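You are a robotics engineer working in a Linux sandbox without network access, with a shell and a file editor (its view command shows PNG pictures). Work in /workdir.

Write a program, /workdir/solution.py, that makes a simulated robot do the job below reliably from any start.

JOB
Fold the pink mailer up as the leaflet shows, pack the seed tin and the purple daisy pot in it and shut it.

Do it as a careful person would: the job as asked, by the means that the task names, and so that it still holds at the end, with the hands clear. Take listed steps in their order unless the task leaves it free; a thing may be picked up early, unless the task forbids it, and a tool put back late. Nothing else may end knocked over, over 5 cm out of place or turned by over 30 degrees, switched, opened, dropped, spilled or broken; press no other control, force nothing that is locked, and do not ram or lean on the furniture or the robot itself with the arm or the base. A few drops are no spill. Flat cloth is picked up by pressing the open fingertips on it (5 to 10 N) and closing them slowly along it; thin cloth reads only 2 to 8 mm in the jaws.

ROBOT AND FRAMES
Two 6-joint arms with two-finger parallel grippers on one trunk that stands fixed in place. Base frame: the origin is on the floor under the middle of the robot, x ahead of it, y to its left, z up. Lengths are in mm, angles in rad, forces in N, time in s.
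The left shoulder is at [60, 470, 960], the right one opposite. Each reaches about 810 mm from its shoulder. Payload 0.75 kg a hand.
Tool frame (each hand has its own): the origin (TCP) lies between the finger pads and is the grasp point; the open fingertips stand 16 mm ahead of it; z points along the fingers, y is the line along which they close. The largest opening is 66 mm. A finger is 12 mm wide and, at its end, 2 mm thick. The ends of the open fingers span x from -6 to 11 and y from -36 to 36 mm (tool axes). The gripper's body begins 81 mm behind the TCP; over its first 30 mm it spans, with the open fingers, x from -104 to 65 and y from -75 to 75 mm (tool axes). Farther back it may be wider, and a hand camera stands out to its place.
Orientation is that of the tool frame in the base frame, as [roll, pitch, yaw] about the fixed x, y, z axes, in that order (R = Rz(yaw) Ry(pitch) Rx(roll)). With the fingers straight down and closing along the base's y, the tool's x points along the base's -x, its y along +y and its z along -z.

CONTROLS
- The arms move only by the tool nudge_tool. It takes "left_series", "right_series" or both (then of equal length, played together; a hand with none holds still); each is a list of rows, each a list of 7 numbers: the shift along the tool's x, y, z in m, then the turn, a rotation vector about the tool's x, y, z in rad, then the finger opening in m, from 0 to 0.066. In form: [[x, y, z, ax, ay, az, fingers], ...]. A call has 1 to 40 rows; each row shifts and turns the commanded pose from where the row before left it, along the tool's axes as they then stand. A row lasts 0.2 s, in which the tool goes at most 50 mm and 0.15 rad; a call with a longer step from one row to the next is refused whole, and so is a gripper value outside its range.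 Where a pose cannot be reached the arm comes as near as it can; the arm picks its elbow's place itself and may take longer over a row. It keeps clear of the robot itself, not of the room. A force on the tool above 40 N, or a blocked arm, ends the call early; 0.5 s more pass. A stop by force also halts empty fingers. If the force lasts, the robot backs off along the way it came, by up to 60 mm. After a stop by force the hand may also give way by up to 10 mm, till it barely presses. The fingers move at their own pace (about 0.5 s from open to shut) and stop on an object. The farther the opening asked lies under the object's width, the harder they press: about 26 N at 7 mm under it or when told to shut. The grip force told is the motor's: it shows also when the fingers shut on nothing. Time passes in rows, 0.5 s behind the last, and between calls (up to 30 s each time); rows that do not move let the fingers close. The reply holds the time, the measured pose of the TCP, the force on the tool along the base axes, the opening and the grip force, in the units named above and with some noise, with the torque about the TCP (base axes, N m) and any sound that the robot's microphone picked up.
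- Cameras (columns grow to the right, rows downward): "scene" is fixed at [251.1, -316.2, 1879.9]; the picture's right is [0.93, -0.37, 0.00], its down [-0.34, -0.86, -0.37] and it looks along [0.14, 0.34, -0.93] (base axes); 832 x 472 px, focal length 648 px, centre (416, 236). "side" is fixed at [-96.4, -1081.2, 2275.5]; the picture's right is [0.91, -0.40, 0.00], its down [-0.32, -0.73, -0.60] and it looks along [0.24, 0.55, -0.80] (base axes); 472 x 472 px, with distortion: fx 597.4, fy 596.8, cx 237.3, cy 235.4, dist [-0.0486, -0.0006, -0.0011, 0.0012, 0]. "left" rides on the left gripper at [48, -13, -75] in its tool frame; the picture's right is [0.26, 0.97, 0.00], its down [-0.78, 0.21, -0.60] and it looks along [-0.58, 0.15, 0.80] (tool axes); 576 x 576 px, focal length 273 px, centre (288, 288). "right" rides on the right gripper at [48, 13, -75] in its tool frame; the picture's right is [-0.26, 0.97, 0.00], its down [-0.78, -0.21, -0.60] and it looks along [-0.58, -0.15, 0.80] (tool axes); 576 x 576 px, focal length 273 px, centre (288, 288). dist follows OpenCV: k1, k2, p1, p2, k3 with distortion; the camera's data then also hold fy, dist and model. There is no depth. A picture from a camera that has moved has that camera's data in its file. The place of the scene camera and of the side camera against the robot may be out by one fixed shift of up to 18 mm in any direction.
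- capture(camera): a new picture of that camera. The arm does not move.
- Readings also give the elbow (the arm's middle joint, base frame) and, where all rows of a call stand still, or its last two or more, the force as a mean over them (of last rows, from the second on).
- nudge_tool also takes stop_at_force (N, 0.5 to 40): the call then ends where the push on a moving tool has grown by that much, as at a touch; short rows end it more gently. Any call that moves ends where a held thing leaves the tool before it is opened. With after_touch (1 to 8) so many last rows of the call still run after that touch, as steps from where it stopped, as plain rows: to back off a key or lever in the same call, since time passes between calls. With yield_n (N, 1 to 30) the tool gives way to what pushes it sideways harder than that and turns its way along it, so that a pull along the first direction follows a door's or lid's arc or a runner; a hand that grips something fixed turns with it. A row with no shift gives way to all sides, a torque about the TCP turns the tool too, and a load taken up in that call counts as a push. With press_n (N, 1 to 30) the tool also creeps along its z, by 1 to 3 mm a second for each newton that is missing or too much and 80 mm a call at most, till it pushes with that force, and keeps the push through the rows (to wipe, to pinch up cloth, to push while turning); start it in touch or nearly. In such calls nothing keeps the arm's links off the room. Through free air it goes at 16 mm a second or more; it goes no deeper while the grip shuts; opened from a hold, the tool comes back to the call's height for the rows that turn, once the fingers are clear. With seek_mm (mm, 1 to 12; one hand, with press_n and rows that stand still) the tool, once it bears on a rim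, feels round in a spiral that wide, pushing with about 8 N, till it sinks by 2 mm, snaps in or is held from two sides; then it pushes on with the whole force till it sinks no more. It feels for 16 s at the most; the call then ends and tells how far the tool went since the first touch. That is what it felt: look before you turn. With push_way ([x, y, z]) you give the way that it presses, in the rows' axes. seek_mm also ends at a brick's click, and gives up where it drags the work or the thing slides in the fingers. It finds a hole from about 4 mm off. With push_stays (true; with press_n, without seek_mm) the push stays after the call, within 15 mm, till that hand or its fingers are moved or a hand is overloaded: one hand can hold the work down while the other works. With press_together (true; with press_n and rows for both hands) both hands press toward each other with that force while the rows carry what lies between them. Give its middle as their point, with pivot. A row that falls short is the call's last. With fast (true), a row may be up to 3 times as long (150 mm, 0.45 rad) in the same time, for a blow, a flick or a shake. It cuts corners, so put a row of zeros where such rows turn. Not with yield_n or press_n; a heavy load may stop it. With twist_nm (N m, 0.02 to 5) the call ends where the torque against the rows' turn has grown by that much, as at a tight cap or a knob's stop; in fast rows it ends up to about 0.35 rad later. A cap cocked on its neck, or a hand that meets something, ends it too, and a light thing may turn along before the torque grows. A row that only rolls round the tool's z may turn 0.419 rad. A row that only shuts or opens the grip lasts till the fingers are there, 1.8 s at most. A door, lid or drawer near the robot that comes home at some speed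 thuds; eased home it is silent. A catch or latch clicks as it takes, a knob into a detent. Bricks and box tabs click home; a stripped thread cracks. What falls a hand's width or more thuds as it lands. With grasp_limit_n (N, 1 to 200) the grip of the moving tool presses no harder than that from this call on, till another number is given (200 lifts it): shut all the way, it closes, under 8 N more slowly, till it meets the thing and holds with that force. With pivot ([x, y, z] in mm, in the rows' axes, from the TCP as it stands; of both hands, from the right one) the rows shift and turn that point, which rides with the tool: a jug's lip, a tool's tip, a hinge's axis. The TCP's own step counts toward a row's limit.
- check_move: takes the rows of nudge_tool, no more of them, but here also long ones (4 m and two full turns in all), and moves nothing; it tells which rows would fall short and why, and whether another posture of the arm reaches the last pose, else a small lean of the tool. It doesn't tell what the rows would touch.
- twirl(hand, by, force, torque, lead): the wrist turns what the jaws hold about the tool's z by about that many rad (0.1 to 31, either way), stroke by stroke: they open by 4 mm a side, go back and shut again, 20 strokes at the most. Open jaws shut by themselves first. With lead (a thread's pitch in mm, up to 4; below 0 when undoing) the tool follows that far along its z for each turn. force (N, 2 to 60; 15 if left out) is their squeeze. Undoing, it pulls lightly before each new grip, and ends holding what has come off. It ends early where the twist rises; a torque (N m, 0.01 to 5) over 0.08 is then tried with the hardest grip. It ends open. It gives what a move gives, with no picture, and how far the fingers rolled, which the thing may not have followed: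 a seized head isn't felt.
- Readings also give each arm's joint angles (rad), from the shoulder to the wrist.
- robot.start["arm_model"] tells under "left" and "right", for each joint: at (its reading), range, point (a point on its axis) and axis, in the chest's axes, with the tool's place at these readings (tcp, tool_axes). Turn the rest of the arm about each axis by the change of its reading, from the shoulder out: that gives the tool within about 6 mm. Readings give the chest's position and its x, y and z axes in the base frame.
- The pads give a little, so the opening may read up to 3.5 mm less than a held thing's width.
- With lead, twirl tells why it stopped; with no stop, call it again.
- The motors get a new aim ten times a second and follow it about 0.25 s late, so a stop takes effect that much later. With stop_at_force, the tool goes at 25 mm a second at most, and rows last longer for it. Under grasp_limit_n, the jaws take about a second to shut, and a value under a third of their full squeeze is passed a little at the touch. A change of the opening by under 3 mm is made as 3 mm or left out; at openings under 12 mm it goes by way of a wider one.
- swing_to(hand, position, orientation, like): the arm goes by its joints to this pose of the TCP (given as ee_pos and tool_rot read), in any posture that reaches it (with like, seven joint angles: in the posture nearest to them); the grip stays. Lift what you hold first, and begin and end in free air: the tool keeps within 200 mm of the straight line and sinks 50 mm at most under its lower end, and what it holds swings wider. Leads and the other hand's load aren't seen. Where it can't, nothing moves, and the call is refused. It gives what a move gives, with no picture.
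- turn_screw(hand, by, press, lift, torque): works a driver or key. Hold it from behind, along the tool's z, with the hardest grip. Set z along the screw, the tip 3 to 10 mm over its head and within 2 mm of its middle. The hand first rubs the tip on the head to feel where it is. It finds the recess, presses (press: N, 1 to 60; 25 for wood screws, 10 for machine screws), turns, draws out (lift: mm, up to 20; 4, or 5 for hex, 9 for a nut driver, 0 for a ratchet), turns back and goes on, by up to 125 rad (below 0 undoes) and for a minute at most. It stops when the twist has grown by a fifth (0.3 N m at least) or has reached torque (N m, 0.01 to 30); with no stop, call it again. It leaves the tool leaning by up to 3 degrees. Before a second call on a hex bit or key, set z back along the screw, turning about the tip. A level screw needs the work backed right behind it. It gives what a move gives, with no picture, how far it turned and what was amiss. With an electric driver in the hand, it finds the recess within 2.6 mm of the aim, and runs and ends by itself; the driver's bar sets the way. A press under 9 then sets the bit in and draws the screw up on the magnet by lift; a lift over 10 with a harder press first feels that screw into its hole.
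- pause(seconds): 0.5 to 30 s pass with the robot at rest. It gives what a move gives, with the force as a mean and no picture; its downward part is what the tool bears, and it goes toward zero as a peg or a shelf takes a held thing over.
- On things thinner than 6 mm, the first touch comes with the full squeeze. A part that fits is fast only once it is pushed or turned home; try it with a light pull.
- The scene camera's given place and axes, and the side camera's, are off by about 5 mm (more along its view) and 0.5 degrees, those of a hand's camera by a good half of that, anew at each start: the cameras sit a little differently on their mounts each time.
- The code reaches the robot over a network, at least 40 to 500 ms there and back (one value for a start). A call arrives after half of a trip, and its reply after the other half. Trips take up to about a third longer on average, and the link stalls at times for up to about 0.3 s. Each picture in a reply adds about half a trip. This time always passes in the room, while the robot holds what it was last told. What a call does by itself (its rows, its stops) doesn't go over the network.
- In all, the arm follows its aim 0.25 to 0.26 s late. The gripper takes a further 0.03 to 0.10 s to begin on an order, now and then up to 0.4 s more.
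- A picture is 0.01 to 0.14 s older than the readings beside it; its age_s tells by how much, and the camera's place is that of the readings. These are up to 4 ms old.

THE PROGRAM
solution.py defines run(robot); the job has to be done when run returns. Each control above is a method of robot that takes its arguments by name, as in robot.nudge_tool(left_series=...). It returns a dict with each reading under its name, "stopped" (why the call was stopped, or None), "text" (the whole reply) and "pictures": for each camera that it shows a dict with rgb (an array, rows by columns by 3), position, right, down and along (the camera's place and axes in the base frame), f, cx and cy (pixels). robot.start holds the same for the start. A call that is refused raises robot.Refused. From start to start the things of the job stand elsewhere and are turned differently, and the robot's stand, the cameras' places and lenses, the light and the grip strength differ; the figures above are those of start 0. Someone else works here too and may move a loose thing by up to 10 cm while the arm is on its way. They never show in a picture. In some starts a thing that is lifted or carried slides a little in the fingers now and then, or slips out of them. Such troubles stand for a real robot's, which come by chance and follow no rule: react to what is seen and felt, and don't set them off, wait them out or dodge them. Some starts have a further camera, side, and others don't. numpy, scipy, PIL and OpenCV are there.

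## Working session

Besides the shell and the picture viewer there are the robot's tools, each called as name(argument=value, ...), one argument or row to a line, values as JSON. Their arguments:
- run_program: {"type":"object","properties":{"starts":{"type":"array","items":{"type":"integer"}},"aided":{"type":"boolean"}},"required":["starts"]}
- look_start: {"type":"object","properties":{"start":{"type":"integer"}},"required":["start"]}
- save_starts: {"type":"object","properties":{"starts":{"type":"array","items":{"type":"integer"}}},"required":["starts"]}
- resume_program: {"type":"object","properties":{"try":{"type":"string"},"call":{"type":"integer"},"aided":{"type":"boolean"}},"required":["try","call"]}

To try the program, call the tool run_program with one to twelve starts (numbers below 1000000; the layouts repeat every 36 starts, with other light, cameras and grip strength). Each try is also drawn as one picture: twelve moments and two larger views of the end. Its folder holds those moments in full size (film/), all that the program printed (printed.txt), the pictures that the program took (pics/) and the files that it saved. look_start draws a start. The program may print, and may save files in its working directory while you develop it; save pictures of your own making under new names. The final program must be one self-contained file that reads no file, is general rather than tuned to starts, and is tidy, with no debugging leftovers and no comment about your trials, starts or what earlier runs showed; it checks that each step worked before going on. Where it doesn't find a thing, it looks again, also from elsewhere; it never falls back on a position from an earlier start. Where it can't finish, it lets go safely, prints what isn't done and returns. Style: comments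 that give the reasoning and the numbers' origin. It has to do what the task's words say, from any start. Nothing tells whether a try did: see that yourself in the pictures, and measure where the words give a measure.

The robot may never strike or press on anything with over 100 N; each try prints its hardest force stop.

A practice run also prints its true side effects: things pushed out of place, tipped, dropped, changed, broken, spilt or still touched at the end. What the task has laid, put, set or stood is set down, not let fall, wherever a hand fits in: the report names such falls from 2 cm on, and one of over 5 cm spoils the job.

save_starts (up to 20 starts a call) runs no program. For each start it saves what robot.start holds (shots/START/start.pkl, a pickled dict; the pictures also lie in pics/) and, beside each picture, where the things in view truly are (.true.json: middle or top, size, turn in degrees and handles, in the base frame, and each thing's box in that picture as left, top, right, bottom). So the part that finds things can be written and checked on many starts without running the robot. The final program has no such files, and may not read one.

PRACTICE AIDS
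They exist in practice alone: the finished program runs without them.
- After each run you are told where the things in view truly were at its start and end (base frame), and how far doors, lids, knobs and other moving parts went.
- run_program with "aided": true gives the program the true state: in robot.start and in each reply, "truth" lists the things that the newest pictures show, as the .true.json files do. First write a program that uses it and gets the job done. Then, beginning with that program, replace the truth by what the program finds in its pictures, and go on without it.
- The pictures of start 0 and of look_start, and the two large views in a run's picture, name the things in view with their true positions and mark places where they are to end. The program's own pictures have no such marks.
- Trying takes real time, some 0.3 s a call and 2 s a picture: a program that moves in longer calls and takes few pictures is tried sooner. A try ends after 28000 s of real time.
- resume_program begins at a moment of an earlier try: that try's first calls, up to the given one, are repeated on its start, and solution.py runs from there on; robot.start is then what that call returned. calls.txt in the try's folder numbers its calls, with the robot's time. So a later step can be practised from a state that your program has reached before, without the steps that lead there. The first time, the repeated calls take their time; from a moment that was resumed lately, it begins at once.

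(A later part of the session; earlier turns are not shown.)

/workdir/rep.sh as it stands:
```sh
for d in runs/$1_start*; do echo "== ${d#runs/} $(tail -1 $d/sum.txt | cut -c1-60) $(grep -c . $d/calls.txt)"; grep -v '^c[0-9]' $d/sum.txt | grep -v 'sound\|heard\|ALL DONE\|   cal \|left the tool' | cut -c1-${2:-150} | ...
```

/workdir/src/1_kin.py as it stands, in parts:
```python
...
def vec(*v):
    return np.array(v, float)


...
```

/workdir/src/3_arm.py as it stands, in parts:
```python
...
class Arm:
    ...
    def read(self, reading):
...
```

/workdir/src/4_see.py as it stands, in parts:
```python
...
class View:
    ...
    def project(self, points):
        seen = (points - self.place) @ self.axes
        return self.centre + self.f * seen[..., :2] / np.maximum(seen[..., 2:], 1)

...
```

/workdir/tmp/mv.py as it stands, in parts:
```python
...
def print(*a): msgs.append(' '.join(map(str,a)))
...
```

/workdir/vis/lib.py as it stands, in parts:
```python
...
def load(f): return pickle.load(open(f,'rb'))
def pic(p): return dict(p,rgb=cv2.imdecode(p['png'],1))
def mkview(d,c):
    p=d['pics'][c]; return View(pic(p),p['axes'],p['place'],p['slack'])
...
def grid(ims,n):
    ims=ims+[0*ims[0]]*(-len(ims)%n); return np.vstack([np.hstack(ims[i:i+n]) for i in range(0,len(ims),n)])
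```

run_program(
  starts=[106,107,108,109,110,111,112,104],
  aided=true,
)

```text
start 106: the program ran to its end; ended at 1078 s after 593 calls; force stops 0; side effects: none; picture: runs/074_start106/film.png
truly, at the start (base frame, mm): pink mailer middle [284.0, 84.0, 741.0], turned -121.0 degrees; seed tin middle [307.0, -157.0, 749.0], turned -178.0 degrees; pink mailer inside top [287.0, 82.0, 743.0], turned -121.0 degrees; purple daisy pot middle [553.0, -164.0, 758.0], turned -52.0 degrees; pink mailer back wall middle [358.0, 40.0, 741.0], turned to -0.0 degrees (shut 90.0, open 0.0); pink mailer left back ear middle [410.0, 130.0, 741.0], turned to 0.0 degrees (shut 90.0, open 0.0); pink mailer left outer wall middle [343.0, 184.0, 741.0], turned to -0.0 degrees (shut 90.0, open 0.0); pink mailer left wall top middle [361.0, 215.0, 741.0], turned to 0.0 degrees (shut 90.0, open 0.0); pink mailer front wall middle [209.0, 128.0, 741.0], turned to 0.0 degrees (shut 90.0, open 0.0); pink mailer lid middle [431.0, -4.0, 741.0], turned to -0.0 degrees (shut 90.0, open 0.0); pink mailer left lid wing middle [480.0, 79.0, 741.0], turned to 0.0 degrees (shut 90.0, open 0.0); pink mailer left front ear middle [264.0, 217.0, 741.0], turned to -0.0 degrees (shut 90.0, open 0.0); pink mailer right lid wing middle [382.0, -86.0, 741.0], turned to 0.0 degrees (shut 90.0, open 0.0); pink mailer left inner wall middle [379.0, 245.0, 741.0], turned to 0.0 degrees (shut 90.0, open 0.0); pink mailer right back ear middle [303.0, -49.0, 741.0], turned to 0.0 degrees (shut 90.0, open 0.0); pink mailer right outer wall middle [224.0, -15.0, 741.0], turned to -0.0 degrees (shut 90.0, open 0.0)
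truly, at the end (base frame, mm): pink mailer middle [384.0, 12.0, 741.0], turned -93.0 degrees; seed tin middle [381.0, -5.0, 752.0], turned 168.0 degrees; pink mailer inside top [388.0, 12.0, 743.0], turned -93.0 degrees; purple daisy pot middle [407.0, 39.0, 761.0], turned -45.0 degrees; pink mailer right wall top middle [379.0, -68.0, 806.0], turned to 92.9 degrees (shut 90.0, open 0.0); pink mailer left wall top middle [388.0, 92.0, 806.0], turned to 93.0 degrees (shut 90.0, open 0.0); pink mailer right outer wall middle [379.0, -72.0, 774.0], turned to 89.6 degrees (shut 90.0, open 0.0); pink mailer right back ear middle [409.0, -70.0, 772.0], turned to 89.5 degrees (shut 90.0, open 0.0); pink mailer right lid wing middle [381.0, -59.0, 780.0], turned to 91.9 degrees (shut 90.0, open 0.0); pink mailer left outer wall middle [388.0, 95.0, 774.0], turned to 89.6 degrees (shut 90.0, open 0.0); pink mailer right inner wall middle [380.0, -65.0, 774.0], turned to 86.5 degrees (shut 90.0, open 0.0); pink mailer left lid wing middle [389.0, 83.0, 780.0], turned to 92.4 degrees (shut 90.0, open 0.0); pink mailer left inner wall middle [388.0, 88.0, 774.0], turned to 86.4 degrees (shut 90.0, open 0.0); pink mailer left back ear middle [418.0, 90.0, 772.0], turned to 89.5 degrees (shut 90.0, open 0.0); pink mailer right front ear middle [349.0, -67.0, 773.0], turned to 89.5 degrees (shut 90.0, open 0.0); pink mailer left front ear middle [358.0, 93.0, 773.0], turned to 89.5 degrees (shut 90.0, open 0.0)
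truly, parts that move: pink mailer back wall turns from 90 (shut) to 0 (open) degrees: -0 at the start, -0 to 147.5 on the way, 90.2 at the end; pink mailer left back ear turns from 90 (shut) to 0 (open) degrees: 0 at the start, -12.6 to 172 on the way, 89.5 at the end; pink mailer left outer wall turns from 90 (shut) to 0 (open) degrees: -0 at the start, -0.4 to 90.5 on the way, 89.6 at the end; pink mailer left wall top turns from 90 (shut) to 0 (open) degrees: 0 at the start, 0 to 94.1 on the way, 93 at the end; pink mailer front wall turns from 90 (shut) to 0 (open) degrees: 0 at the start, 0 to 143.5 on the way, 89.2 at the end; pink mailer lid turns from 90 (shut) to 0 (open) degrees: -0 at the start, -9.2 to 91.4 on the way, 91.4 at the end; pink mailer left lid wing turns from 90 (shut) to 0 (open) degrees: 0 at the start, -5.9 to 172 on the way, 92.4 at the end; pink mailer left front ear turns from 90 (shut) to 0 (open) degrees: -0 at the start, -11.5 to 172 on the way, 89.5 at the end

start 107: the program ran to its end; ended at 1096 s after 625 calls; force stops 0; side effects: none; picture: runs/074_start107/film.png
truly, at the start (base frame, mm): pink mailer middle [336.0, 113.0, 741.0], turned -61.0 degrees; seed tin middle [444.0, -239.0, 749.0], turned 94.0 degrees; pink mailer inside top [340.0, 115.0, 743.0], turned -61.0 degrees; purple daisy pot middle [321.0, -238.0, 758.0], turned 27.0 degrees; pink mailer right front ear middle [311.0, -19.0, 741.0], turned to -0.0 degrees (shut 90.0, open 0.0); pink mailer right inner wall middle [426.0, -52.0, 741.0], turned to 0.0 degrees (shut 90.0, open 0.0); pink mailer right wall top middle [409.0, -21.0, 741.0], turned to 0.0 degrees (shut 90.0, open 0.0); pink mailer right outer wall middle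 [392.0, 11.0, 741.0], turned to -0.0 degrees (shut 90.0, open 0.0); pink mailer front wall middle [261.0, 72.0, 741.0], turned to 0.0 degrees (shut 90.0, open 0.0); pink mailer left front ear middle [212.0, 163.0, 741.0], turned to -0.0 degrees (shut 90.0, open 0.0); pink mailer left outer wall middle [281.0, 215.0, 741.0], turned to -0.0 degrees (shut 90.0, open 0.0); pink mailer right back ear middle [461.0, 62.0, 741.0], turned to 0.0 degrees (shut 90.0, open 0.0); pink mailer back wall middle [413.0, 154.0, 741.0], turned to -0.0 degrees (shut 90.0, open 0.0); pink mailer left wall top middle [264.0, 246.0, 741.0], turned to 0.0 degrees (shut 90.0, open 0.0); pink mailer left back ear middle [362.0, 245.0, 741.0], turned to 0.0 degrees (shut 90.0, open 0.0); pink mailer left inner wall middle [247.0, 277.0, 741.0], turned to 0.0 degrees (shut 90.0, open 0.0)
truly, at the end (base frame, mm): pink mailer middle [381.0, 7.0, 741.0], turned -90.0 degrees; seed tin middle [376.0, -11.0, 752.0], turned 84.0 degrees; pink mailer inside top [385.0, 7.0, 743.0], turned -90.0 degrees; purple daisy pot middle [403.0, 35.0, 761.0], turned 38.0 degrees; pink mailer right wall top middle [381.0, -74.0, 806.0], turned to 92.9 degrees (shut 90.0, open 0.0); pink mailer left wall top middle [381.0, 87.0, 806.0], turned to 92.9 degrees (shut 90.0, open 0.0); pink mailer right outer wall middle [381.0, -77.0, 774.0], turned to 89.6 degrees (shut 90.0, open 0.0); pink mailer right lid wing middle [383.0, -63.0, 780.0], turned to 94.6 degrees (shut 90.0, open 0.0); pink mailer right back ear middle [411.0, -73.0, 772.0], turned to 89.5 degrees (shut 90.0, open 0.0); pink mailer right inner wall middle [381.0, -70.0, 774.0], turned to 86.4 degrees (shut 90.0, open 0.0); pink mailer left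 outer wall middle [381.0, 90.0, 774.0], turned to 89.6 degrees (shut 90.0, open 0.0); pink mailer left back ear middle [411.0, 87.0, 772.0], turned to 89.6 degrees (shut 90.0, open 0.0); pink mailer right front ear middle [351.0, -73.0, 773.0], turned to 89.9 degrees (shut 90.0, open 0.0); pink mailer left lid wing middle [383.0, 78.0, 780.0], turned to 92.7 degrees (shut 90.0, open 0.0); pink mailer left inner wall middle [381.0, 83.0, 774.0], turned to 86.5 degrees (shut 90.0, open 0.0); pink mailer left front ear middle [351.0, 87.0, 773.0], turned to 89.9 degrees (shut 90.0, open 0.0)
truly, parts that move: pink mailer right front ear turns from 90 (shut) to 0 (open) degrees: -0 at the start, -12.6 to 172 on the way, 89.9 at the end; pink mailer right inner wall turns from 90 (shut) to 0 (open) degrees: 0 at the start, 0 to 109.4 on the way, 86.4 at the end; pink mailer right wall top turns from 90 (shut) to 0 (open) degrees: 0 at the start, 0 to 98.9 on the way, 92.9 at the end; pink mailer right outer wall turns from 90 (shut) to 0 (open) degrees: -0 at the start, -0.1 to 90.5 on the way, 89.6 at the end; pink mailer front wall turns from 90 (shut) to 0 (open) degrees: 0 at the start, 0 to 143.7 on the way, 89.2 at the end; pink mailer left front ear turns from 90 (shut) to 0 (open) degrees: -0 at the start, -12.3 to 172 on the way, 89.9 at the end; pink mailer left outer wall turns from 90 (shut) to 0 (open) degrees: -0 at the start, -0.1 to 90.6 on the way, 89.6 at the end; pink mailer right back ear turns from 90 (shut) to 0 (open) degrees: 0 at the start, -30.8 to 172 on the way, 89.5 at the end

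start 108: the program ran to its end; ended at 1132 s after 629 calls; force stops 0; side effects: none; picture: runs/074_start108/film.png
truly, at the start (base frame, mm): pink mailer middle [319.0, 202.0, 741.0], turned -98.0 degrees; seed tin middle [332.0, -81.0, 749.0], turned 105.0 degrees; pink mailer inside top [323.0, 201.0, 743.0], turned -98.0 degrees; purple daisy pot middle [492.0, 3.0, 758.0], turned 118.0 degrees; pink mailer left outer wall middle [335.0, 317.0, 741.0], turned to -0.0 degrees (shut 90.0, open 0.0); pink mailer right inner wall middle [295.0, 17.0, 741.0], turned to 0.0 degrees (shut 90.0, open 0.0); pink mailer back wall middle [405.0, 190.0, 741.0], turned to -0.0 degrees (shut 90.0, open 0.0); pink mailer left back ear middle [418.0, 294.0, 741.0], turned to 0.0 degrees (shut 90.0, open 0.0); pink mailer left wall top middle [340.0, 353.0, 741.0], turned to 0.0 degrees (shut 90.0, open 0.0); pink mailer right wall top middle [299.0, 51.0, 741.0], turned to 0.0 degrees (shut 90.0, open 0.0); pink mailer front wall middle [234.0, 213.0, 741.0], turned to 0.0 degrees (shut 90.0, open 0.0); pink mailer left front ear middle [249.0, 316.0, 741.0], turned to -0.0 degrees (shut 90.0, open 0.0); pink mailer left inner wall middle [344.0, 387.0, 741.0], turned to 0.0 degrees (shut 90.0, open 0.0); pink mailer right outer wall middle [304.0, 87.0, 741.0], turned to -0.0 degrees (shut 90.0, open 0.0); pink mailer right back ear middle [390.0, 88.0, 741.0], turned to 0.0 degrees (shut 90.0, open 0.0); pink mailer left lid wing middle [502.0, 274.0, 741.0], turned to 0.0 degrees (shut 90.0, open 0.0)
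truly, at the end (base frame, mm): pink mailer middle [389.0, 14.0, 741.0], turned -92.0 degrees; seed tin middle [385.0, -5.0, 752.0], turned 84.0 degrees; pink mailer inside top [393.0, 14.0, 743.0], turned -92.0 degrees; purple daisy pot middle [409.0, 43.0, 761.0], turned 127.0 degrees; pink mailer left wall top middle [392.0, 94.0, 807.0], turned to 89.0 degrees (shut 90.0, open 0.0); pink mailer right wall top middle [386.0, -66.0, 806.0], turned to 93.0 degrees (shut 90.0, open 0.0); pink mailer left outer wall middle [392.0, 98.0, 774.0], turned to 89.6 degrees (shut 90.0, open 0.0); pink mailer left lid wing middle [393.0, 86.0, 780.0], turned to 91.2 degrees (shut 90.0, open 0.0); pink mailer right outer wall middle [386.0, -69.0, 774.0], turned to 89.6 degrees (shut 90.0, open 0.0); pink mailer left back ear middle [421.0, 93.0, 772.0], turned to 90.0 degrees (shut 90.0, open 0.0); pink mailer left inner wall middle [392.0, 91.0, 775.0], turned to 90.4 degrees (shut 90.0, open 0.0); pink mailer right back ear middle [416.0, -67.0, 772.0], turned to 89.5 degrees (shut 90.0, open 0.0); pink mailer right lid wing middle [388.0, -57.0, 780.0], turned to 93.0 degrees (shut 90.0, open 0.0); pink mailer right inner wall middle [386.0, -62.0, 774.0], turned to 86.4 degrees (shut 90.0, open 0.0); pink mailer left front ear middle [361.0, 95.0, 773.0], turned to 90.0 degrees (shut 90.0, open 0.0); pink mailer right front ear middle [356.0, -65.0, 773.0], turned to 89.5 degrees (shut 90.0, open 0.0)
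truly, parts that move: pink mailer left outer wall turns from 90 (shut) to 0 (open) degrees: -0 at the start, -0.4 to 90.8 on the way, 89.6 at the end; pink mailer right inner wall turns from 90 (shut) to 0 (open) degrees: 0 at the start, 0 to 109.5 on the way, 86.4 at the end; pink mailer back wall turns from 90 (shut) to 0 (open) degrees: -0 at the start, -0 to 148.9 on the way, 90.3 at the end; pink mailer left back ear turns from 90 (shut) to 0 (open) degrees: 0 at the start, -16.7 to 172 on the way, 90 at the end; pink mailer left wall top turns from 90 (shut) to 0 (open) degrees: 0 at the start, 0 to 92.5 on the way, 89 at the end; pink mailer right wall top turns from 90 (shut) to 0 (open) degrees: 0 at the start, 0 to 99.1 on the way, 93 at the end; pink mailer front wall turns from 90 (shut) to 0 (open) degrees: 0 at the start, 0 to 143.3 on the way, 89.2 at the end; pink mailer left front ear turns from 90 (shut) to 0 (open) degrees: -0 at the start, -11.1 to 172 on the way, 90 at the end

start 109: the program ran to its end; ended at 250 s after 155 calls; force stops 0; side effects: purple daisy pot was let fall 4 cm into its place; picture: runs/074_start109/film.png
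truly, at the start (base frame, mm): pink mailer middle [346.0, 153.0, 741.0], turned -101.0 degrees; seed tin middle [590.0, -151.0, 749.0], turned 140.0 degrees; pink mailer inside top [350.0, 153.0, 743.0], turned -101.0 degrees; purple daisy pot middle [440.0, -94.0, 758.0], turned -90.0 degrees; pink mailer left outer wall middle [368.0, 267.0, 741.0], turned to -0.0 degrees (shut 90.0, open 0.0); pink mailer left wall top middle [375.0, 302.0, 741.0], turned to 0.0 degrees (shut 90.0, open 0.0); pink mailer left back ear middle [449.0, 239.0, 741.0], turned to 0.0 degrees (shut 90.0, open 0.0); pink mailer left front ear middle [282.0, 271.0, 741.0], turned to -0.0 degrees (shut 90.0, open 0.0); pink mailer left inner wall middle [381.0, 337.0, 741.0], turned to 0.0 degrees (shut 90.0, open 0.0); pink mailer back wall middle [431.0, 137.0, 741.0], turned to -0.0 degrees (shut 90.0, open 0.0); pink mailer front wall middle [261.0, 170.0, 741.0], turned to 0.0 degrees (shut 90.0, open 0.0); pink mailer left lid wing middle [533.0, 215.0, 741.0], turned to 0.0 degrees (shut 90.0, open 0.0); pink mailer lid middle [514.0, 121.0, 741.0], turned to -0.0 degrees (shut 90.0, open 0.0); pink mailer right inner wall middle [311.0, -30.0, 741.0], turned to 0.0 degrees (shut 90.0, open 0.0); pink mailer right outer wall middle [324.0, 39.0, 741.0], turned to -0.0 degrees (shut 90.0, open 0.0); pink mailer right back ear middle [410.0, 35.0, 741.0], turned to 0.0 degrees (shut 90.0, open 0.0)
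truly, at the end (base frame, mm): pink mailer middle [348.0, 153.0, 742.0], turned -101.0 degrees; seed tin middle [590.0, -151.0, 749.0], turned 140.0 degrees; pink mailer inside top [352.0, 153.0, 743.0], turned -101.0 degrees; purple daisy pot middle [502.0, -136.0, 759.0], turned -91.0 degrees; pink mailer left inner wall middle [383.0, 337.0, 742.0], turned to -0.0 degrees (shut 90.0, open 0.0); pink mailer left wall top middle [377.0, 303.0, 742.0], turned to 0.3 degrees (shut 90.0, open 0.0); pink mailer left outer wall middle [370.0, 267.0, 742.0], turned to 0.0 degrees (shut 90.0, open 0.0); pink mailer right inner wall middle [313.0, -30.0, 742.0], turned to -0.0 degrees (shut 90.0, open 0.0); pink mailer left front ear middle [284.0, 271.0, 742.0], turned to 0.0 degrees (shut 90.0, open 0.0); pink mailer right wall top middle [319.0, 4.0, 742.0], turned to 0.2 degrees (shut 90.0, open 0.0); pink mailer left back ear middle [451.0, 239.0, 742.0], turned to 0.0 degrees (shut 90.0, open 0.0); pink mailer right outer wall middle [326.0, 39.0, 741.0], turned to -0.0 degrees (shut 90.0, open 0.0); pink mailer right front ear middle [245.0, 67.0, 742.0], turned to 0.0 degrees (shut 90.0, open 0.0); pink mailer right back ear middle [412.0, 35.0, 742.0], turned to 0.0 degrees (shut 90.0, open 0.0); pink mailer front wall middle [263.0, 170.0, 742.0], turned to 0.0 degrees (shut 90.0, open 0.0); pink mailer left lid wing middle [534.0, 215.0, 742.0], turned to 0.0 degrees (shut 90.0, open 0.0)
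truly, parts that move: pink mailer left outer wall turns from 90 (shut) to 0 (open) degrees: -0 at the start, -0 to -0 on the way, 0 at the end; pink mailer left wall top turns from 90 (shut) to 0 (open) degrees: 0 at the start, 0 to 0.3 on the way, 0.3 at the end; pink mailer left back ear turns from 90 (shut) to 0 (open) degrees: 0 at the start, 0 to 0 on the way, 0 at the end; pink mailer left front ear turns from 90 (shut) to 0 (open) degrees: -0 at the start, -0 to -0 on the way, 0 at the end; pink mailer left inner wall turns from 90 (shut) to 0 (open) degrees: 0 at the start, 0 to 0 on the way, -0 at the end; pink mailer back wall turns from 90 (shut) to 0 (open) degrees: -0 at the start, -0 to -0 on the way, 0 at the end; pink mailer front wall turns from 90 (shut) to 0 (open) degrees: 0 at the start, 0 to 0 on the way, 0 at the end; pink mailer left lid wing turns from 90 (shut) to 0 (open) degrees: 0 at the start, 0 to 0 on the way, 0 at the end

start 110: the program ran to its end; ended at 1266 s after 644 calls; force stops 0; side effects: none; picture: runs/074_start110/film.png
truly, at the start (base frame, mm): pink mailer middle [312.0, 73.0, 741.0], turned -83.0 degrees; seed tin middle [339.0, -230.0, 749.0], turned 110.0 degrees; pink mailer inside top [316.0, 73.0, 743.0], turned -83.0 degrees; purple daisy pot middle [468.0, -77.0, 758.0], turned -42.0 degrees; pink mailer left outer wall middle [298.0, 188.0, 741.0], turned to -0.0 degrees (shut 90.0, open 0.0); pink mailer left back ear middle [384.0, 186.0, 741.0], turned to 0.0 degrees (shut 90.0, open 0.0); pink mailer back wall middle [398.0, 83.0, 741.0], turned to -0.0 degrees (shut 90.0, open 0.0); pink mailer left wall top middle [294.0, 224.0, 741.0], turned to 0.0 degrees (shut 90.0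, open 0.0); pink mailer left front ear middle [215.0, 166.0, 741.0], turned to -0.0 degrees (shut 90.0, open 0.0); pink mailer front wall middle [227.0, 63.0, 741.0], turned to 0.0 degrees (shut 90.0, open 0.0); pink mailer left inner wall middle [290.0, 259.0, 741.0], turned to 0.0 degrees (shut 90.0, open 0.0); pink mailer left lid wing middle [471.0, 189.0, 741.0], turned to 0.0 degrees (shut 90.0, open 0.0); pink mailer lid middle [482.0, 93.0, 741.0], turned to -0.0 degrees (shut 90.0, open 0.0); pink mailer right back ear middle [409.0, -20.0, 741.0], turned to 0.0 degrees (shut 90.0, open 0.0); pink mailer right outer wall middle [326.0, -42.0, 741.0], turned to -0.0 degrees (shut 90.0, open 0.0); pink mailer right front ear middle [240.0, -40.0, 741.0], turned to -0.0 degrees (shut 90.0, open 0.0)
truly, at the end (base frame, mm): pink mailer middle [387.0, 10.0, 741.0], turned -90.0 degrees; seed tin middle [385.0, -7.0, 752.0], turned 100.0 degrees; pink mailer inside top [391.0, 10.0, 743.0], turned -90.0 degrees; purple daisy pot middle [408.0, 39.0, 761.0], turned -32.0 degrees; pink mailer right wall top middle [387.0, -70.0, 806.0], turned to 92.9 degrees (shut 90.0, open 0.0); pink mailer left wall top middle [388.0, 90.0, 806.0], turned to 93.0 degrees (shut 90.0, open 0.0); pink mailer left outer wall middle [388.0, 94.0, 774.0], turned to 89.6 degrees (shut 90.0, open 0.0); pink mailer right outer wall middle [387.0, -73.0, 774.0], turned to 89.6 degrees (shut 90.0, open 0.0); pink mailer right lid wing middle [388.0, -61.0, 780.0], turned to 92.7 degrees (shut 90.0, open 0.0); pink mailer left back ear middle [417.0, 90.0, 772.0], turned to 89.8 degrees (shut 90.0, open 0.0); pink mailer left lid wing middle [389.0, 80.0, 780.0], turned to 94.0 degrees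 (shut 90.0, open 0.0); pink mailer right back ear middle [416.0, -70.0, 772.0], turned to 89.5 degrees (shut 90.0, open 0.0); pink mailer left inner wall middle [388.0, 87.0, 774.0], turned to 86.4 degrees (shut 90.0, open 0.0); pink mailer right inner wall middle [387.0, -66.0, 774.0], turned to 86.4 degrees (shut 90.0, open 0.0); pink mailer right front ear middle [356.0, -69.0, 773.0], turned to 90.0 degrees (shut 90.0, open 0.0); pink mailer left front ear middle [357.0, 90.0, 773.0], turned to 90.0 degrees (shut 90.0, open 0.0)
truly, parts that move: pink mailer left outer wall turns from 90 (shut) to 0 (open) degrees: -0 at the start, -0 to 90.7 on the way, 89.6 at the end; pink mailer left back ear turns from 90 (shut) to 0 (open) degrees: 0 at the start, -18 to 172 on the way, 89.8 at the end; pink mailer back wall turns from 90 (shut) to 0 (open) degrees: -0 at the start, -0 to 149.5 on the way, 91.2 at the end; pink mailer left wall top turns from 90 (shut) to 0 (open) degrees: 0 at the start, 0 to 95.1 on the way, 93 at the end; pink mailer left front ear turns from 90 (shut) to 0 (open) degrees: -0 at the start, -11.2 to 172 on the way, 90 at the end; pink mailer front wall turns from 90 (shut) to 0 (open) degrees: 0 at the start, 0 to 143.4 on the way, 89.3 at the end; pink mailer left inner wall turns from 90 (shut) to 0 (open) degrees: 0 at the start, 0 to 109.2 on the way, 86.4 at the end; pink mailer left lid wing turns from 90 (shut) to 0 (open) degrees: 0 at the start, -2.7 to 172 on the way, 94 at the end

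start 111: the program ran to its end; ended at 1334 s after 654 calls; force stops 1, the hardest at 40 N; side effects: none; picture: runs/074_start111/film.png
truly, at the start (base frame, mm): pink mailer middle [367.0, 128.0, 741.0], turned -71.0 degrees; seed tin middle [412.0, -144.0, 749.0], turned -30.0 degrees; pink mailer inside top [371.0, 129.0, 743.0], turned -71.0 degrees; purple daisy pot middle [489.0, -4.0, 758.0], turned -99.0 degrees; pink mailer left back ear middle [413.0, 254.0, 741.0], turned to 0.0 degrees (shut 90.0, open 0.0); pink mailer left outer wall middle [328.0, 237.0, 741.0], turned to -0.0 degrees (shut 90.0, open 0.0); pink mailer left wall top middle [316.0, 271.0, 741.0], turned to 0.0 degrees (shut 90.0, open 0.0); pink mailer left inner wall middle [305.0, 304.0, 741.0], turned to 0.0 degrees (shut 90.0, open 0.0); pink mailer right front ear middle [321.0, 1.0, 741.0], turned to -0.0 degrees (shut 90.0, open 0.0); pink mailer left lid wing middle [497.0, 275.0, 741.0], turned to 0.0 degrees (shut 90.0, open 0.0); pink mailer right inner wall middle [429.0, -49.0, 741.0], turned to 0.0 degrees (shut 90.0, open 0.0); pink mailer right wall top middle [418.0, -16.0, 741.0], turned to 0.0 degrees (shut 90.0, open 0.0); pink mailer back wall middle [449.0, 156.0, 741.0], turned to -0.0 degrees (shut 90.0, open 0.0); pink mailer right outer wall middle [406.0, 18.0, 741.0], turned to -0.0 degrees (shut 90.0, open 0.0); pink mailer lid middle [529.0, 185.0, 741.0], turned to -0.0 degrees (shut 90.0, open 0.0); pink mailer left front ear middle [252.0, 197.0, 741.0], turned to -0.0 degrees (shut 90.0, open 0.0)
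truly, at the end (base frame, mm): pink mailer middle [388.0, 16.0, 741.0], turned -93.0 degrees; seed tin middle [383.0, 1.0, 752.0], turned -51.0 degrees; pink mailer inside top [391.0, 16.0, 743.0], turned -93.0 degrees; purple daisy pot middle [412.0, 45.0, 761.0], turned -91.0 degrees; pink mailer right wall top middle [383.0, -64.0, 806.0], turned to 93.0 degrees (shut 90.0, open 0.0); pink mailer left wall top middle [392.0, 96.0, 806.0], turned to 90.6 degrees (shut 90.0, open 0.0); pink mailer right outer wall middle [383.0, -67.0, 774.0], turned to 89.6 degrees (shut 90.0, open 0.0); pink mailer left outer wall middle [392.0, 100.0, 774.0], turned to 89.6 degrees (shut 90.0, open 0.0); pink mailer right back ear middle [412.0, -65.0, 772.0], turned to 89.5 degrees (shut 90.0, open 0.0); pink mailer right lid wing middle [385.0, -55.0, 780.0], turned to 92.4 degrees (shut 90.0, open 0.0); pink mailer left lid wing middle [393.0, 87.0, 780.0], turned to 93.6 degrees (shut 90.0, open 0.0); pink mailer right inner wall middle [383.0, -60.0, 774.0], turned to 86.4 degrees (shut 90.0, open 0.0); pink mailer left inner wall middle [392.0, 92.0, 774.0], turned to 88.8 degrees (shut 90.0, open 0.0); pink mailer left back ear middle [421.0, 94.0, 772.0], turned to 90.0 degrees (shut 90.0, open 0.0); pink mailer left front ear middle [361.0, 98.0, 773.0], turned to 90.0 degrees (shut 90.0, open 0.0); pink mailer right front ear middle [353.0, -62.0, 773.0], turned to 89.9 degrees (shut 90.0, open 0.0)
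truly, parts that move: pink mailer left back ear turns from 90 (shut) to 0 (open) degrees: 0 at the start, -18.6 to 172 on the way, 90 at the end; pink mailer left outer wall turns from 90 (shut) to 0 (open) degrees: -0 at the start, -0 to 90.8 on the way, 89.6 at the end; pink mailer left wall top turns from 90 (shut) to 0 (open) degrees: 0 at the start, 0 to 95.5 on the way, 90.6 at the end; pink mailer left inner wall turns from 90 (shut) to 0 (open) degrees: 0 at the start, 0 to 109.3 on the way, 88.8 at the end; pink mailer right front ear turns from 90 (shut) to 0 (open) degrees: -0 at the start, -12.1 to 172 on the way, 89.9 at the end; pink mailer left lid wing turns from 90 (shut) to 0 (open) degrees: 0 at the start, -4.1 to 172 on the way, 93.6 at the end; pink mailer right inner wall turns from 90 (shut) to 0 (open) degrees: 0 at the start, 0 to 108.6 on the way, 86.4 at the end; pink mailer right wall top turns from 90 (shut) to 0 (open) degrees: 0 at the start, 0 to 98.9 on the way, 93 at the end

start 112: the program ran to its end; ended at 1333 s after 630 calls; force stops 0; side effects: none; picture: runs/074_start112/film.png
truly, at the start (base frame, mm): pink mailer middle [324.0, 155.0, 741.0], turned -97.0 degrees; seed tin middle [366.0, -114.0, 749.0], turned -155.0 degrees; pink mailer inside top [328.0, 155.0, 743.0], turned -97.0 degrees; purple daisy pot middle [537.0, -58.0, 758.0], turned -86.0 degrees; pink mailer back wall middle [410.0, 145.0, 741.0], turned to 0.0 degrees (shut 90.0, open 0.0); pink mailer left back ear middle [421.0, 248.0, 741.0], turned to 0.0 degrees (shut 90.0, open 0.0); pink mailer left outer wall middle [338.0, 270.0, 741.0], turned to -0.0 degrees (shut 90.0, open 0.0); pink mailer left wall top middle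 [343.0, 306.0, 741.0], turned to -0.0 degrees (shut 90.0, open 0.0); pink mailer front wall middle [238.0, 166.0, 741.0], turned to 0.0 degrees (shut 90.0, open 0.0); pink mailer lid middle [494.0, 134.0, 742.0], turned to 0.0 degrees (shut 90.0, open 0.0); pink mailer left lid wing middle [506.0, 229.0, 742.0], turned to 0.0 degrees (shut 90.0, open 0.0); pink mailer left front ear middle [252.0, 269.0, 742.0], turned to 0.0 degrees (shut 90.0, open 0.0); pink mailer right back ear middle [396.0, 42.0, 742.0], turned to 0.0 degrees (shut 90.0, open 0.0); pink mailer left inner wall middle [347.0, 341.0, 741.0], turned to -0.0 degrees (shut 90.0, open 0.0); pink mailer right outer wall middle [310.0, 40.0, 742.0], turned to -0.0 degrees (shut 90.0, open 0.0); pink mailer right lid wing middle [482.0, 39.0, 742.0], turned to 0.0 degrees (shut 90.0, open 0.0)
truly, at the end (base frame, mm): pink mailer middle [391.0, 18.0, 741.0], turned -93.0 degrees; seed tin middle [387.0, -1.0, 752.0], turned -178.0 degrees; pink mailer inside top [395.0, 18.0, 743.0], turned -93.0 degrees; purple daisy pot middle [410.0, 47.0, 761.0], turned -83.0 degrees; pink mailer right wall top middle [387.0, -62.0, 806.0], turned to 92.9 degrees (shut 90.0, open 0.0); pink mailer left wall top middle [395.0, 98.0, 806.0], turned to 93.5 degrees (shut 90.0, open 0.0); pink mailer right outer wall middle [387.0, -65.0, 774.0], turned to 89.6 degrees (shut 90.0, open 0.0); pink mailer right back ear middle [416.0, -63.0, 772.0], turned to 89.5 degrees (shut 90.0, open 0.0); pink mailer right lid wing middle [389.0, -52.0, 780.0], turned to 93.0 degrees (shut 90.0, open 0.0); pink mailer right inner wall middle [387.0, -58.0, 774.0], turned to 86.4 degrees (shut 90.0, open 0.0); pink mailer left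 outer wall middle [395.0, 102.0, 774.0], turned to 89.6 degrees (shut 90.0, open 0.0); pink mailer left lid wing middle [396.0, 89.0, 780.0], turned to 93.5 degrees (shut 90.0, open 0.0); pink mailer right front ear middle [356.0, -60.0, 773.0], turned to 89.9 degrees (shut 90.0, open 0.0); pink mailer left inner wall middle [395.0, 95.0, 774.0], turned to 85.8 degrees (shut 90.0, open 0.0); pink mailer left back ear middle [424.0, 97.0, 772.0], turned to 89.5 degrees (shut 90.0, open 0.0); pink mailer left front ear middle [364.0, 100.0, 773.0], turned to 89.7 degrees (shut 90.0, open 0.0)
truly, parts that move: pink mailer back wall turns from 90 (shut) to 0 (open) degrees: 0 at the start, 0 to 149.7 on the way, 90.5 at the end; pink mailer left back ear turns from 90 (shut) to 0 (open) degrees: 0 at the start, -17.3 to 172 on the way, 89.5 at the end; pink mailer left outer wall turns from 90 (shut) to 0 (open) degrees: -0 at the start, -0 to 90.6 on the way, 89.6 at the end; pink mailer left wall top turns from 90 (shut) to 0 (open) degrees: -0 at the start, -0 to 97.1 on the way, 93.5 at the end; pink mailer front wall turns from 90 (shut) to 0 (open) degrees: 0 at the start, 0 to 144.1 on the way, 89.3 at the end; pink mailer lid turns from 90 (shut) to 0 (open) degrees: 0 at the start, -8.8 to 91.5 on the way, 91.5 at the end; pink mailer left lid wing turns from 90 (shut) to 0 (open) degrees: 0 at the start, -3.3 to 172 on the way, 93.5 at the end; pink mailer left front ear turns from 90 (shut) to 0 (open) degrees: 0 at the start, -13.1 to 172 on the way, 89.7 at the end

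start 104: the program ran to its end; ended at 366 s after 159 calls; force stops 2, the hardest at 52 N; side effects: none; picture: runs/074_start104/film.png
truly, at the start (base frame, mm): pink mailer middle [311.0, 166.0, 741.0], turned -85.0 degrees; seed tin middle [603.0, -82.0, 749.0], turned -54.0 degrees; pink mailer inside top [315.0, 167.0, 743.0], turned -85.0 degrees; purple daisy pot middle [406.0, -136.0, 758.0], turned -143.0 degrees; pink mailer back wall middle [398.0, 174.0, 741.0], turned to -0.0 degrees (shut 90.0, open 0.0); pink mailer left back ear middle [387.0, 277.0, 741.0], turned to 0.0 degrees (shut 90.0, open 0.0); pink mailer left outer wall middle [301.0, 282.0, 741.0], turned to -0.0 degrees (shut 90.0, open 0.0); pink mailer left wall top middle [298.0, 318.0, 741.0], turned to 0.0 degrees (shut 90.0, open 0.0); pink mailer lid middle [482.0, 181.0, 741.0], turned to -0.0 degrees (shut 90.0, open 0.0); pink mailer left lid wing middle [474.0, 277.0, 741.0], turned to 0.0 degrees (shut 90.0, open 0.0); pink mailer front wall middle [225.0, 159.0, 741.0], turned to 0.0 degrees (shut 90.0, open 0.0); pink mailer left front ear middle [218.0, 262.0, 741.0], turned to -0.0 degrees (shut 90.0, open 0.0); pink mailer right back ear middle [405.0, 70.0, 741.0], turned to 0.0 degrees (shut 90.0, open 0.0); pink mailer left inner wall middle [295.0, 353.0, 741.0], turned to 0.0 degrees (shut 90.0, open 0.0); pink mailer right outer wall middle [321.0, 51.0, 741.0], turned to -0.0 degrees (shut 90.0, open 0.0); pink mailer right lid wing middle [490.0, 85.0, 741.0], turned to 0.0 degrees (shut 90.0, open 0.0)
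truly, at the end (base frame, mm): pink mailer middle [314.0, 164.0, 742.0], turned -85.0 degrees; seed tin middle [603.0, -82.0, 749.0], turned -54.0 degrees; pink mailer inside top [318.0, 164.0, 743.0], turned -85.0 degrees; purple daisy pot middle [406.0, -136.0, 758.0], turned -143.0 degrees; pink mailer left back ear middle [390.0, 274.0, 742.0], turned to 0.0 degrees (shut 90.0, open 0.0); pink mailer left lid wing middle [477.0, 274.0, 742.0], turned to 0.0 degrees (shut 90.0, open 0.0); pink mailer left outer wall middle [304.0, 279.0, 741.0], turned to -0.0 degrees (shut 90.0, open 0.0); pink mailer left wall top middle [301.0, 315.0, 742.0], turned to 0.7 degrees (shut 90.0, open 0.0); pink mailer back wall middle [400.0, 171.0, 741.0], turned to -0.0 degrees (shut 90.0, open 0.0); pink mailer left inner wall middle [298.0, 350.0, 742.0], turned to 0.0 degrees (shut 90.0, open 0.0); pink mailer lid middle [485.0, 178.0, 742.0], turned to 0.0 degrees (shut 90.0, open 0.0); pink mailer left front ear middle [220.0, 260.0, 742.0], turned to 0.0 degrees (shut 90.0, open 0.0); pink mailer tuck flap middle [565.0, 185.0, 742.0], turned to 0.0 degrees (shut 90.0, open 0.0); pink mailer front wall middle [228.0, 156.0, 742.0], turned to 0.0 degrees (shut 90.0, open 0.0); pink mailer right back ear middle [407.0, 67.0, 742.0], turned to 0.0 degrees (shut 90.0, open 0.0); pink mailer right lid wing middle [493.0, 82.0, 742.0], turned to 0.0 degrees (shut 90.0, open 0.0)
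truly, parts that move: pink mailer back wall turns from 90 (shut) to 0 (open) degrees: -0 at the start, -0 to -0 on the way, -0 at the end; pink mailer left back ear turns from 90 (shut) to 0 (open) degrees: 0 at the start, 0 to 0 on the way, 0 at the end; pink mailer left outer wall turns from 90 (shut) to 0 (open) degrees: -0 at the start, -0 to -0 on the way, -0 at the end; pink mailer left wall top turns from 90 (shut) to 0 (open) degrees: 0 at the start, 0 to 0.7 on the way, 0.7 at the end; pink mailer lid turns from 90 (shut) to 0 (open) degrees: -0 at the start, -0 to -0 on the way, 0 at the end; pink mailer left lid wing turns from 90 (shut) to 0 (open) degrees: 0 at the start, 0 to 0 on the way, 0 at the end; pink mailer front wall turns from 90 (shut) to 0 (open) degrees: 0 at the start, 0 to 0 on the way, 0 at the end; pink mailer left front ear turns from 90 (shut) to 0 (open) degrees: -0 at the start, -0 to -0 on the way, 0 at the end
```

```bash
cd /workdir; sh rep.sh 074 170 10; grep -h '   cal' runs/074_*/sum.txt
```

```text
== 074_start104 NOT DONE find the mailer 159
   >> 38 stopped in row 6 (left hand): the force on the tool passed its limit at 41 N (the readings are from after the stop); the commanded pose is no
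trying again to find the mailer: stopped in row 6 (left hand): the force on the tool passed its limit at 41 N (the readings are from after the stop); 
trying again to find the mailer: the blank has been moved
   >> 120 stopped in row 6 (left hand): the force on the tool passed its limit at 52 N (the readings are from after the stop); the commanded pose is n
trying again to find the mailer: stopped in row 6 (left hand): the force on the tool passed its limit at 52 N (the readings are from after the stop); 
trying again to find the mailer: the blank has been moved
NOT DONE find the mailer
== 074_start106 ALL DONE 593
== 074_start107 ALL DONE 625
== 074_start108 ALL DONE 629
== 074_start109 NOT DONE move the purple daisy pot aside 155
trying again to move the purple daisy pot aside: the purple daisy pot is not in the jaws
trying again to move the purple daisy pot aside: the purple daisy pot is not in sight
trying again to move the purple daisy pot aside: the purple daisy pot is not in sight
trying again to move the purple daisy pot aside: the purple daisy pot is not in sight
NOT DONE move the purple daisy pot aside
== 074_start110 ALL DONE 644
   >> 267 right hand out of reach, approached as far as the arm can: row 14 (row 14: the arm can't take that pose from this posture; short by 6.0 mm a
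   BRANCH 267 bear_down.travel [ 1.   0.8  1.  -0.1  1.3 -2.1] [ 0.6  0.2  1.8 -1.7 -0.   0.4]
== 074_start111 ALL DONE 654
   >> 310 stopped in row 1 (right hand): the force on the tool passed its limit at 40 N (the readings are from after the stop); the commanded pose is 
== 074_start112 ALL DONE 630
   cal [-1.3  0.1  0.3  1.6  1.2  1.8] [ 0.9  0.3 -0.5 -1.2 -0.7  1. ] 10 err [0.7 1.1 0.4]
   cal [-0.5  0.1 -0.1 -1.1  2.4  5. ] [-0.3 -0.4 -0.2  3.5 -2.   1.5] 12 err [-1.6  5.1  0.8]
   cal [-0.4  0.   0.1 -0.5  3.2 -3.2] [ 1.7  0.1 -0.2 -2.8 -0.1 -3.8] 12 err [-7.9  1.1  0.7]
   cal [-1.   0.2 -0.2  3.7 -1.1 -3.7] [ 0.1 -0.2 -0.2 -1.1 -0.9  3.9] 12 err [ 5.3 -3.   0. ]
   cal [ 0.3 -0.1 -0.5 -2.3  1.8 -2.5] [ 0.8 -0.4  1.  -0.7 -2.8  1.6] 12 err [-0.1  2.6  0.6]
   cal [-1.1 -0.3  0.4  2.1  0.3 -1. ] [-0.3 -0.1 -0.7  1.9 -0.6 -0.5] 12 err [0.8 1.6 0.5]
   cal [-0.3  0.1  0.1  2.1  0.7 -3.3] [-0.5  0.1 -0.2  0.9  1.7  0.8] 12 err [-3.1 -1.5 -0.4]
```

```bash
cd /workdir; head -44 runs/074_start104/out.txt | cut -c1-150; awk '/aside/{f=1} f' runs/074_start109/out.txt | cut -c1-170 | head -34; python3 - <<'E'
exec(open('/workdir/vis/lib.py').read())
F=sorted(glob.glob('runs/074_start109/look*.pkl')); ims=[]
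for f in F:
    d=load(f)
    if d['kind']=='thing' and d['n']>68 and len(ims)<8:
        c=d['things']['purple daisy pot']; print(d['n'],c) if not ims else 0
        for cam in d['pics']:
            v=mkview(d,cam); im=cv2.cvtColor(pic(d['pics'][cam])['rgb'],cv2.COLOR_RGB2BGR); px=v.project(vec(*c['centre'])); ims.append(cv2.resize(cv2.getRectSubPix(im,(130,130),tuple(map(float,px))),(260,260)))
cv2.imwrite('tmp/a.png',grid(ims[:8],4))
E
```

```text
-- find the mailer
1 survey.travel |l [414 277 323] e[1 -1 10] F[-3 0 -2] box(311,166,5,t0)
3 survey.travel |r [414 -278 317] e[1 0 4] F[-5 -2 -2] box(311,166,5,t0)
   TEXT 5 taken
6 survey.travel |l [71 144 179] e[0 0 0] F[1 0 1] box(-21,3,2,t0)
7 SIGHT left True [310.2 168.9   4.3] [ 0.1 -0.1 -0.2 -1.2  1.1 -0.2]
8 survey.travel |l [-10 104 196] e[0 0 0] F[5 -1 0] box(1,-3,0,t0)
9 SIGHT left True [308.8 168.3   4.6] [ 0.  -0.3  0.1 -1.1  0.9  0.1]
10 survey.travel |l [-38 17 214] e[0 0 2] F[-1 3 -1] box(2,-2,0,t0)
11 SIGHT left True [310.8 167.8   4.8] [ 0.   0.3 -0.  -0.8  0.6 -0.1]
12 survey.travel |l [5 165 155] e[-1 0 1] F[-3 -1 2] box(0,-2,0,t0)
13 SIGHT left True [311.3 167.8   5.1] [ 0.1  0.4 -0.  -0.9  0.6  0.4]
15 survey.travel |l [98 135 180] e[-1 1 -1] F[-6 1 0] box(-0,-2,-0,t0)
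16 SIGHT left True [311.3 168.2   5.2] [ 0.   0.4  0.  -0.9  0.6  0.4]
17 survey.travel |l [36 98 208] e[-1 1 0] F[4 -4 1] box(-0,-2,-0,t0)
18 SIGHT left True [311.3 168.4   5.1] [ 0.   0.4  0.  -0.9  0.6  0.4]
19 survey.travel |l [86 109 313] e[-1 0 0] F[-5 2 -2] box(-1,-2,-0,t0)
20 survey.travel |r [50 -144 180] e[1 1 1] F[-6 -7 -1] box(-1,-2,-0,t0)
21 SIGHT right True [308.  166.1   4.6] [-0.2  0.   0.  -0.1  2.2 -0.3]
22 survey.travel |r [-26 -94 196] e[-1 -1 -1] F[5 9 0] box(3,-0,0,t0)
23 SIGHT right True [307.8 166.3   4.6] [-0.3  0.  -0.2  0.1  1.9 -0.4]
24 survey.travel |r [-75 -74 213] e[0 1 2] F[-1 -10 -1] box(3,-0,0,t0)
25 SIGHT right True [307.8 165.4   4.6] [-0.3 -0.3  0.2 -0.1  1.8 -0.4]
26 survey.travel |r [-20 -156 155] e[-1 0 1] F[-3 -4 2] box(3,1,0,t0)
27 SIGHT right True [307.8 165.2   4.6] [-0.3 -0.3  0.3 -0.3  1.8 -0.4]
28 survey.travel |r [75 -140 179] e[-1 0 -2] F[3 3 2] box(3,1,0,t0)
29 SIGHT right True [307.9 165.2   4.6] [-0.3 -0.4  0.4 -0.1  1.8 -0.4]
30 survey.travel |r [-15 -167 210] e[-1 -1 1] F[7 9 0] box(3,1,0,t0)
31 SIGHT right True [307.8 165.1   4.6] [-0.3 -0.4  0.3 -0.1  1.8 -0.4]
32 survey.travel |r [62 -453 316] e[1 0 3] F[2 0 -3] box(3,1,0,t0)
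34 bear_down.travel |l [30 124 40] e[0 -1 1] F[1 1 2] box(3,1,0,t0)
35 survey.bear_down |l [29 126 15] e[-1 1 0] F[-2 1 3] box(3,1,0,t0)
37 survey.bear_down |l [29 126 8] e[-1 1 -1] F[-3 2 3] box(3,1,0,t0)
   TEXT 38 left_mean force: [-12.86, 9.24, 34.77]
   TEXT 38 right_mean force: [2.0, 0.69, -1.79]
   TEXT 38 stops so far: 1, the hardest at 41 N
#    >> 38 stopped in row 6 (left hand): the force on the tool passed its limit at 41 N (the readings are from after the stop); the commanded pose is 
38 survey |l [31 124 5] e[0 0 0] F[-1 -1 2] box(5,-1,0,t0)
# trying again to find the mailer: stopped in row 6 (left hand): the force on the tool passed its limit at 41 N (the readings are from after the stop)
39 recover.release |l [34 121 38] e[3 -3 2] F[3 -1 -4] box(5,-1,0,t0)
46 LOOK [309.3 163.5   4.5] front=1 back=0 lid=0 tuck=-0 LO=0 LT=0 LI=1 LFE=-0 LBE=0 LW=0 RO=-0 RT=0 RI=-0 RFE=-1 RBE=0 RW=-0 | err [-3.7 -1.5 -0.3]  
47 survey.travel |l [93 107 313] e[0 -1 0] F[-5 2 -2] box(4,1,0,t0)
48 survey.travel |r [91 -447 314] e[3 0 1] F[-6 -1 -3] box(4,1,0,t0)
50 survey.travel |l [72 142 179] e[2 -2 1] F[0 0 2] box(5,-4,2,t0)
-- move the seed tin aside
# c64 move the seed tin aside [353 150 -11]
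-- move the purple daisy pot aside
65 THING purple daisy pot [444.5 -98. ] err [-0.9 -1.1]
66 hover.travel |r [137 -227 92] e[0 -1 0] F[-3 -7 2]
67 THING purple daisy pot [444.7 -98. ] err [-0.7 -1.1]
68 park.pick |r [137 -227 45] e[0 0 1] F[1 1 2]
72 park.pick |r [135 -228 18] e[-2 -2 -3] F[-1 -2 2]
73 park.pick |r [135 -226 17] e[-3 0 -4] F[-2 -4 3] w40.3
#    >> 74 stopped in row 9 (right hand): the held thing left the tool; the commanded pose is now the measured one
77 park |r [377 -297 67] e[2 -1 -2] F[-10 -8 0] w19.4
# trying again to move the purple daisy pot aside: the purple daisy pot is not in the jaws
81 LOOK [353.3 150.3 -11.1] front=1 back=-0 lid=1 tuck=-0 LO=-0 LT=0 LI=0 LFE=-1 LBE=0 LW=0 RO=0 RT=-0 RI=0 RFE=-1 RBE=0 RW=0 | err [-0. -0.  0.]  2.3s 
83 THING purple daisy pot None
84 locate.travel |r [113 -291 187] e[-2 3 0] F[-5 -5 -2]
86 THING purple daisy pot None
87 locate.travel |r [254 -412 186] e[-1 -1 -1] F[-8 -5 -2]
89 THING purple daisy pot None
90 locate.travel |r [78 -427 187] e[3 0 0] F[6 5 1]
92 THING purple daisy pot None
93 locate.travel |r [196 -217 187] e[-2 1 0] F[-10 -12 -3]
95 THING purple daisy pot None
96 locate.travel |r [-57 -128 244] e[-1 -1 0] F[-2 -9 -2]
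98 THING purple daisy pot None
99 locate.travel |r [-2 -299 188] e[-1 -1 1] F[2 7 -1]
101 THING purple daisy pot None
103 THING purple daisy pot None
# trying again to move the purple daisy pot aside: the purple daisy pot is not in sight
107 LOOK [353.3 150.4 -11.1] front=1 back=-0 lid=1 tuck=-0 LO=-0 LT=0 LI=-0 LFE=-1 LBE=-0 LW=0 RO=0 RT=-0 RI=-0 RFE=-1 RBE=0 RW=0 | err [-0.  0.  0.]  2.3s 
109 THING purple daisy pot None
110 locate.travel |r [115 -294 187] e[0 0 0] F[-5 -6 -3]
112 THING purple daisy pot None
113 locate.travel |r [256 -411 187] e[1 0 0] F[-7 -4 -2]
115 THING purple daisy pot None
83 {'name': 'purple daisy pot', 'centre': [np.float64(507.38972417506676), np.float64(-138.90738183606155), 759.0], 'size': [42.0, 41.0, 36.0], 'yaw': -91.0, 'tilt': 77, 'foot_top_z': [731.0, 786.0]}
```

View /workdir/tmp/a.png

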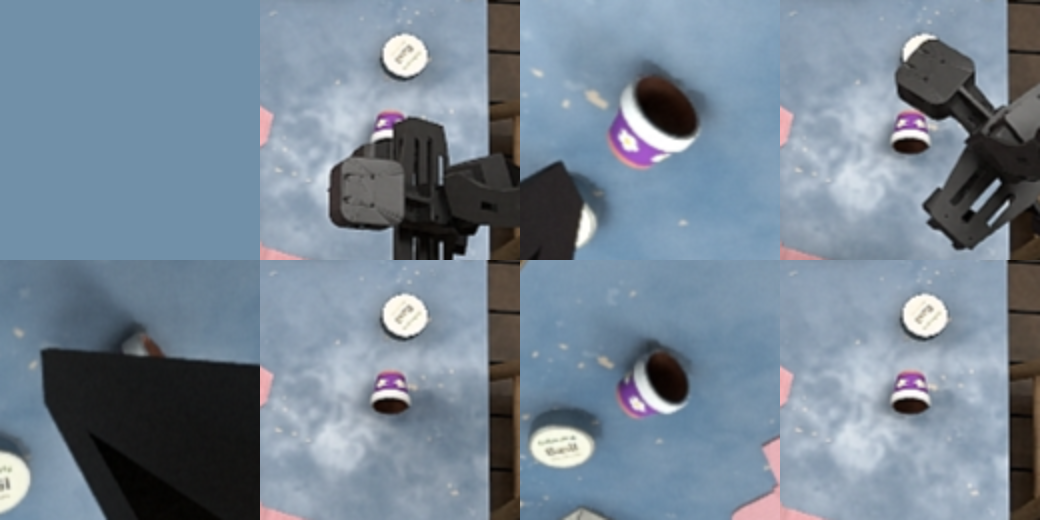

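```bash
cd /workdir; grep -h '^[0-9]* survey |' runs/07[34]_*/out.txt | awk '{print $3,$4,$5,$6,$7,$8,$9,$10,$11,$12}' | paste - - | cut -c1-130; echo; awk '$1>=305 && $1<=314' runs/074_start111/out.txt | cut -c1-200; grep '>> 310' runs/074_start111/out.txt | cut -c1-200; echo; for f in runs/07[34]_*/out.txt; do awk '/F\[/{n=split($0,a,"F\\["); for(i=2;i<=n;i++){split(a[i],b,"]"); split(b[1],c," "); f=sqrt(c[1]^2+c[2]^2+c[3]^2); if(f>33) print $2}}' $f; done | sort | uniq -c
```

```text
|l [86 104 4] e[1 -1 6] F[-5 10 20]	|r [32 -124 4] e[2 1 6] F[-10 -7 23]
|l [32 124 3] e[2 -1 5] F[-10 2 20]	|r [30 -122 5] e[0 3 7] F[-3 -12 19]
|l [30 123 4] e[0 -2 6] F[-11 8 31]	|r [32 -121 5] e[2 4 7] F[-6 -8 19]
|l [32 124 4] e[2 -1 6] F[-10 7 25]	|r [34 -120 6] e[4 5 8] F[-5 -9 18]
|l [32 123 4] e[2 -2 6] F[-11 9 34]	|r [32 -122 4] e[2 3 6] F[-5 -7 16]
|l [33 123 5] e[3 -2 7] F[-10 5 26]	|r [30 -123 4] e[0 2 6] F[-7 -9 18]
|l [31 124 5] e[0 0 0] F[-1 -1 2]	|l [28 124 5] e[0 0 0] F[-2 0 2]
|l [31 125 3] e[1 0 5] F[-11 2 20]	|r [179 -97 7] e[1 3 9] F[-3 -11 20]
|l [85 103 4] e[0 -2 6] F[-7 13 28]	|r [32 -124 5] e[2 1 7] F[-10 -3 16]
|l [33 125 3] e[3 0 5] F[-10 5 26]	|r [31 -125 3] e[1 0 5] F[-2 -7 14]
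|l [31 125 3] e[1 0 5] F[-12 5 23]	|r [33 -122 5] e[3 3 7] F[-1 -7 16]
|l [31 123 4] e[1 -2 6] F[-6 8 24]	|r [33 -123 4] e[3 2 6] F[-7 -8 20]
|l [29 124 4] e[-1 -1 6] F[-9 12 30]	|r [30 -125 4] e[0 0 6] F[-9 -5 15]
|l [34 124 3] e[4 -1 5] F[-8 5 22]	|r [30 -122 5] e[0 3 7] F[-4 -9 16]

305 fold_ear.squeeze |l [41 104 30] e[-3 -1 -2] F[-5 2 4] w35.0
309 fold_ear.squeeze |l [47 66 32] e[4 7 0] F[-6 5 4] w15.2 back=79 LBE=149
313 fold_ear.squeeze |l [55 66 31] e[5 6 0] F[-2 5 5] w4.3 back=86 LBE=172
314 fold_ear.squeeze |l [33 104 32] e[1 0 0] F[5 -2 -6] w33.8 back=82 LBE=100
#    >> 310 stopped in row 1 (right hand): the force on the tool passed its limit at 40 N (the readings are from after the stop); the commanded pose is 

      1 press.bear_down
      3 survey
```

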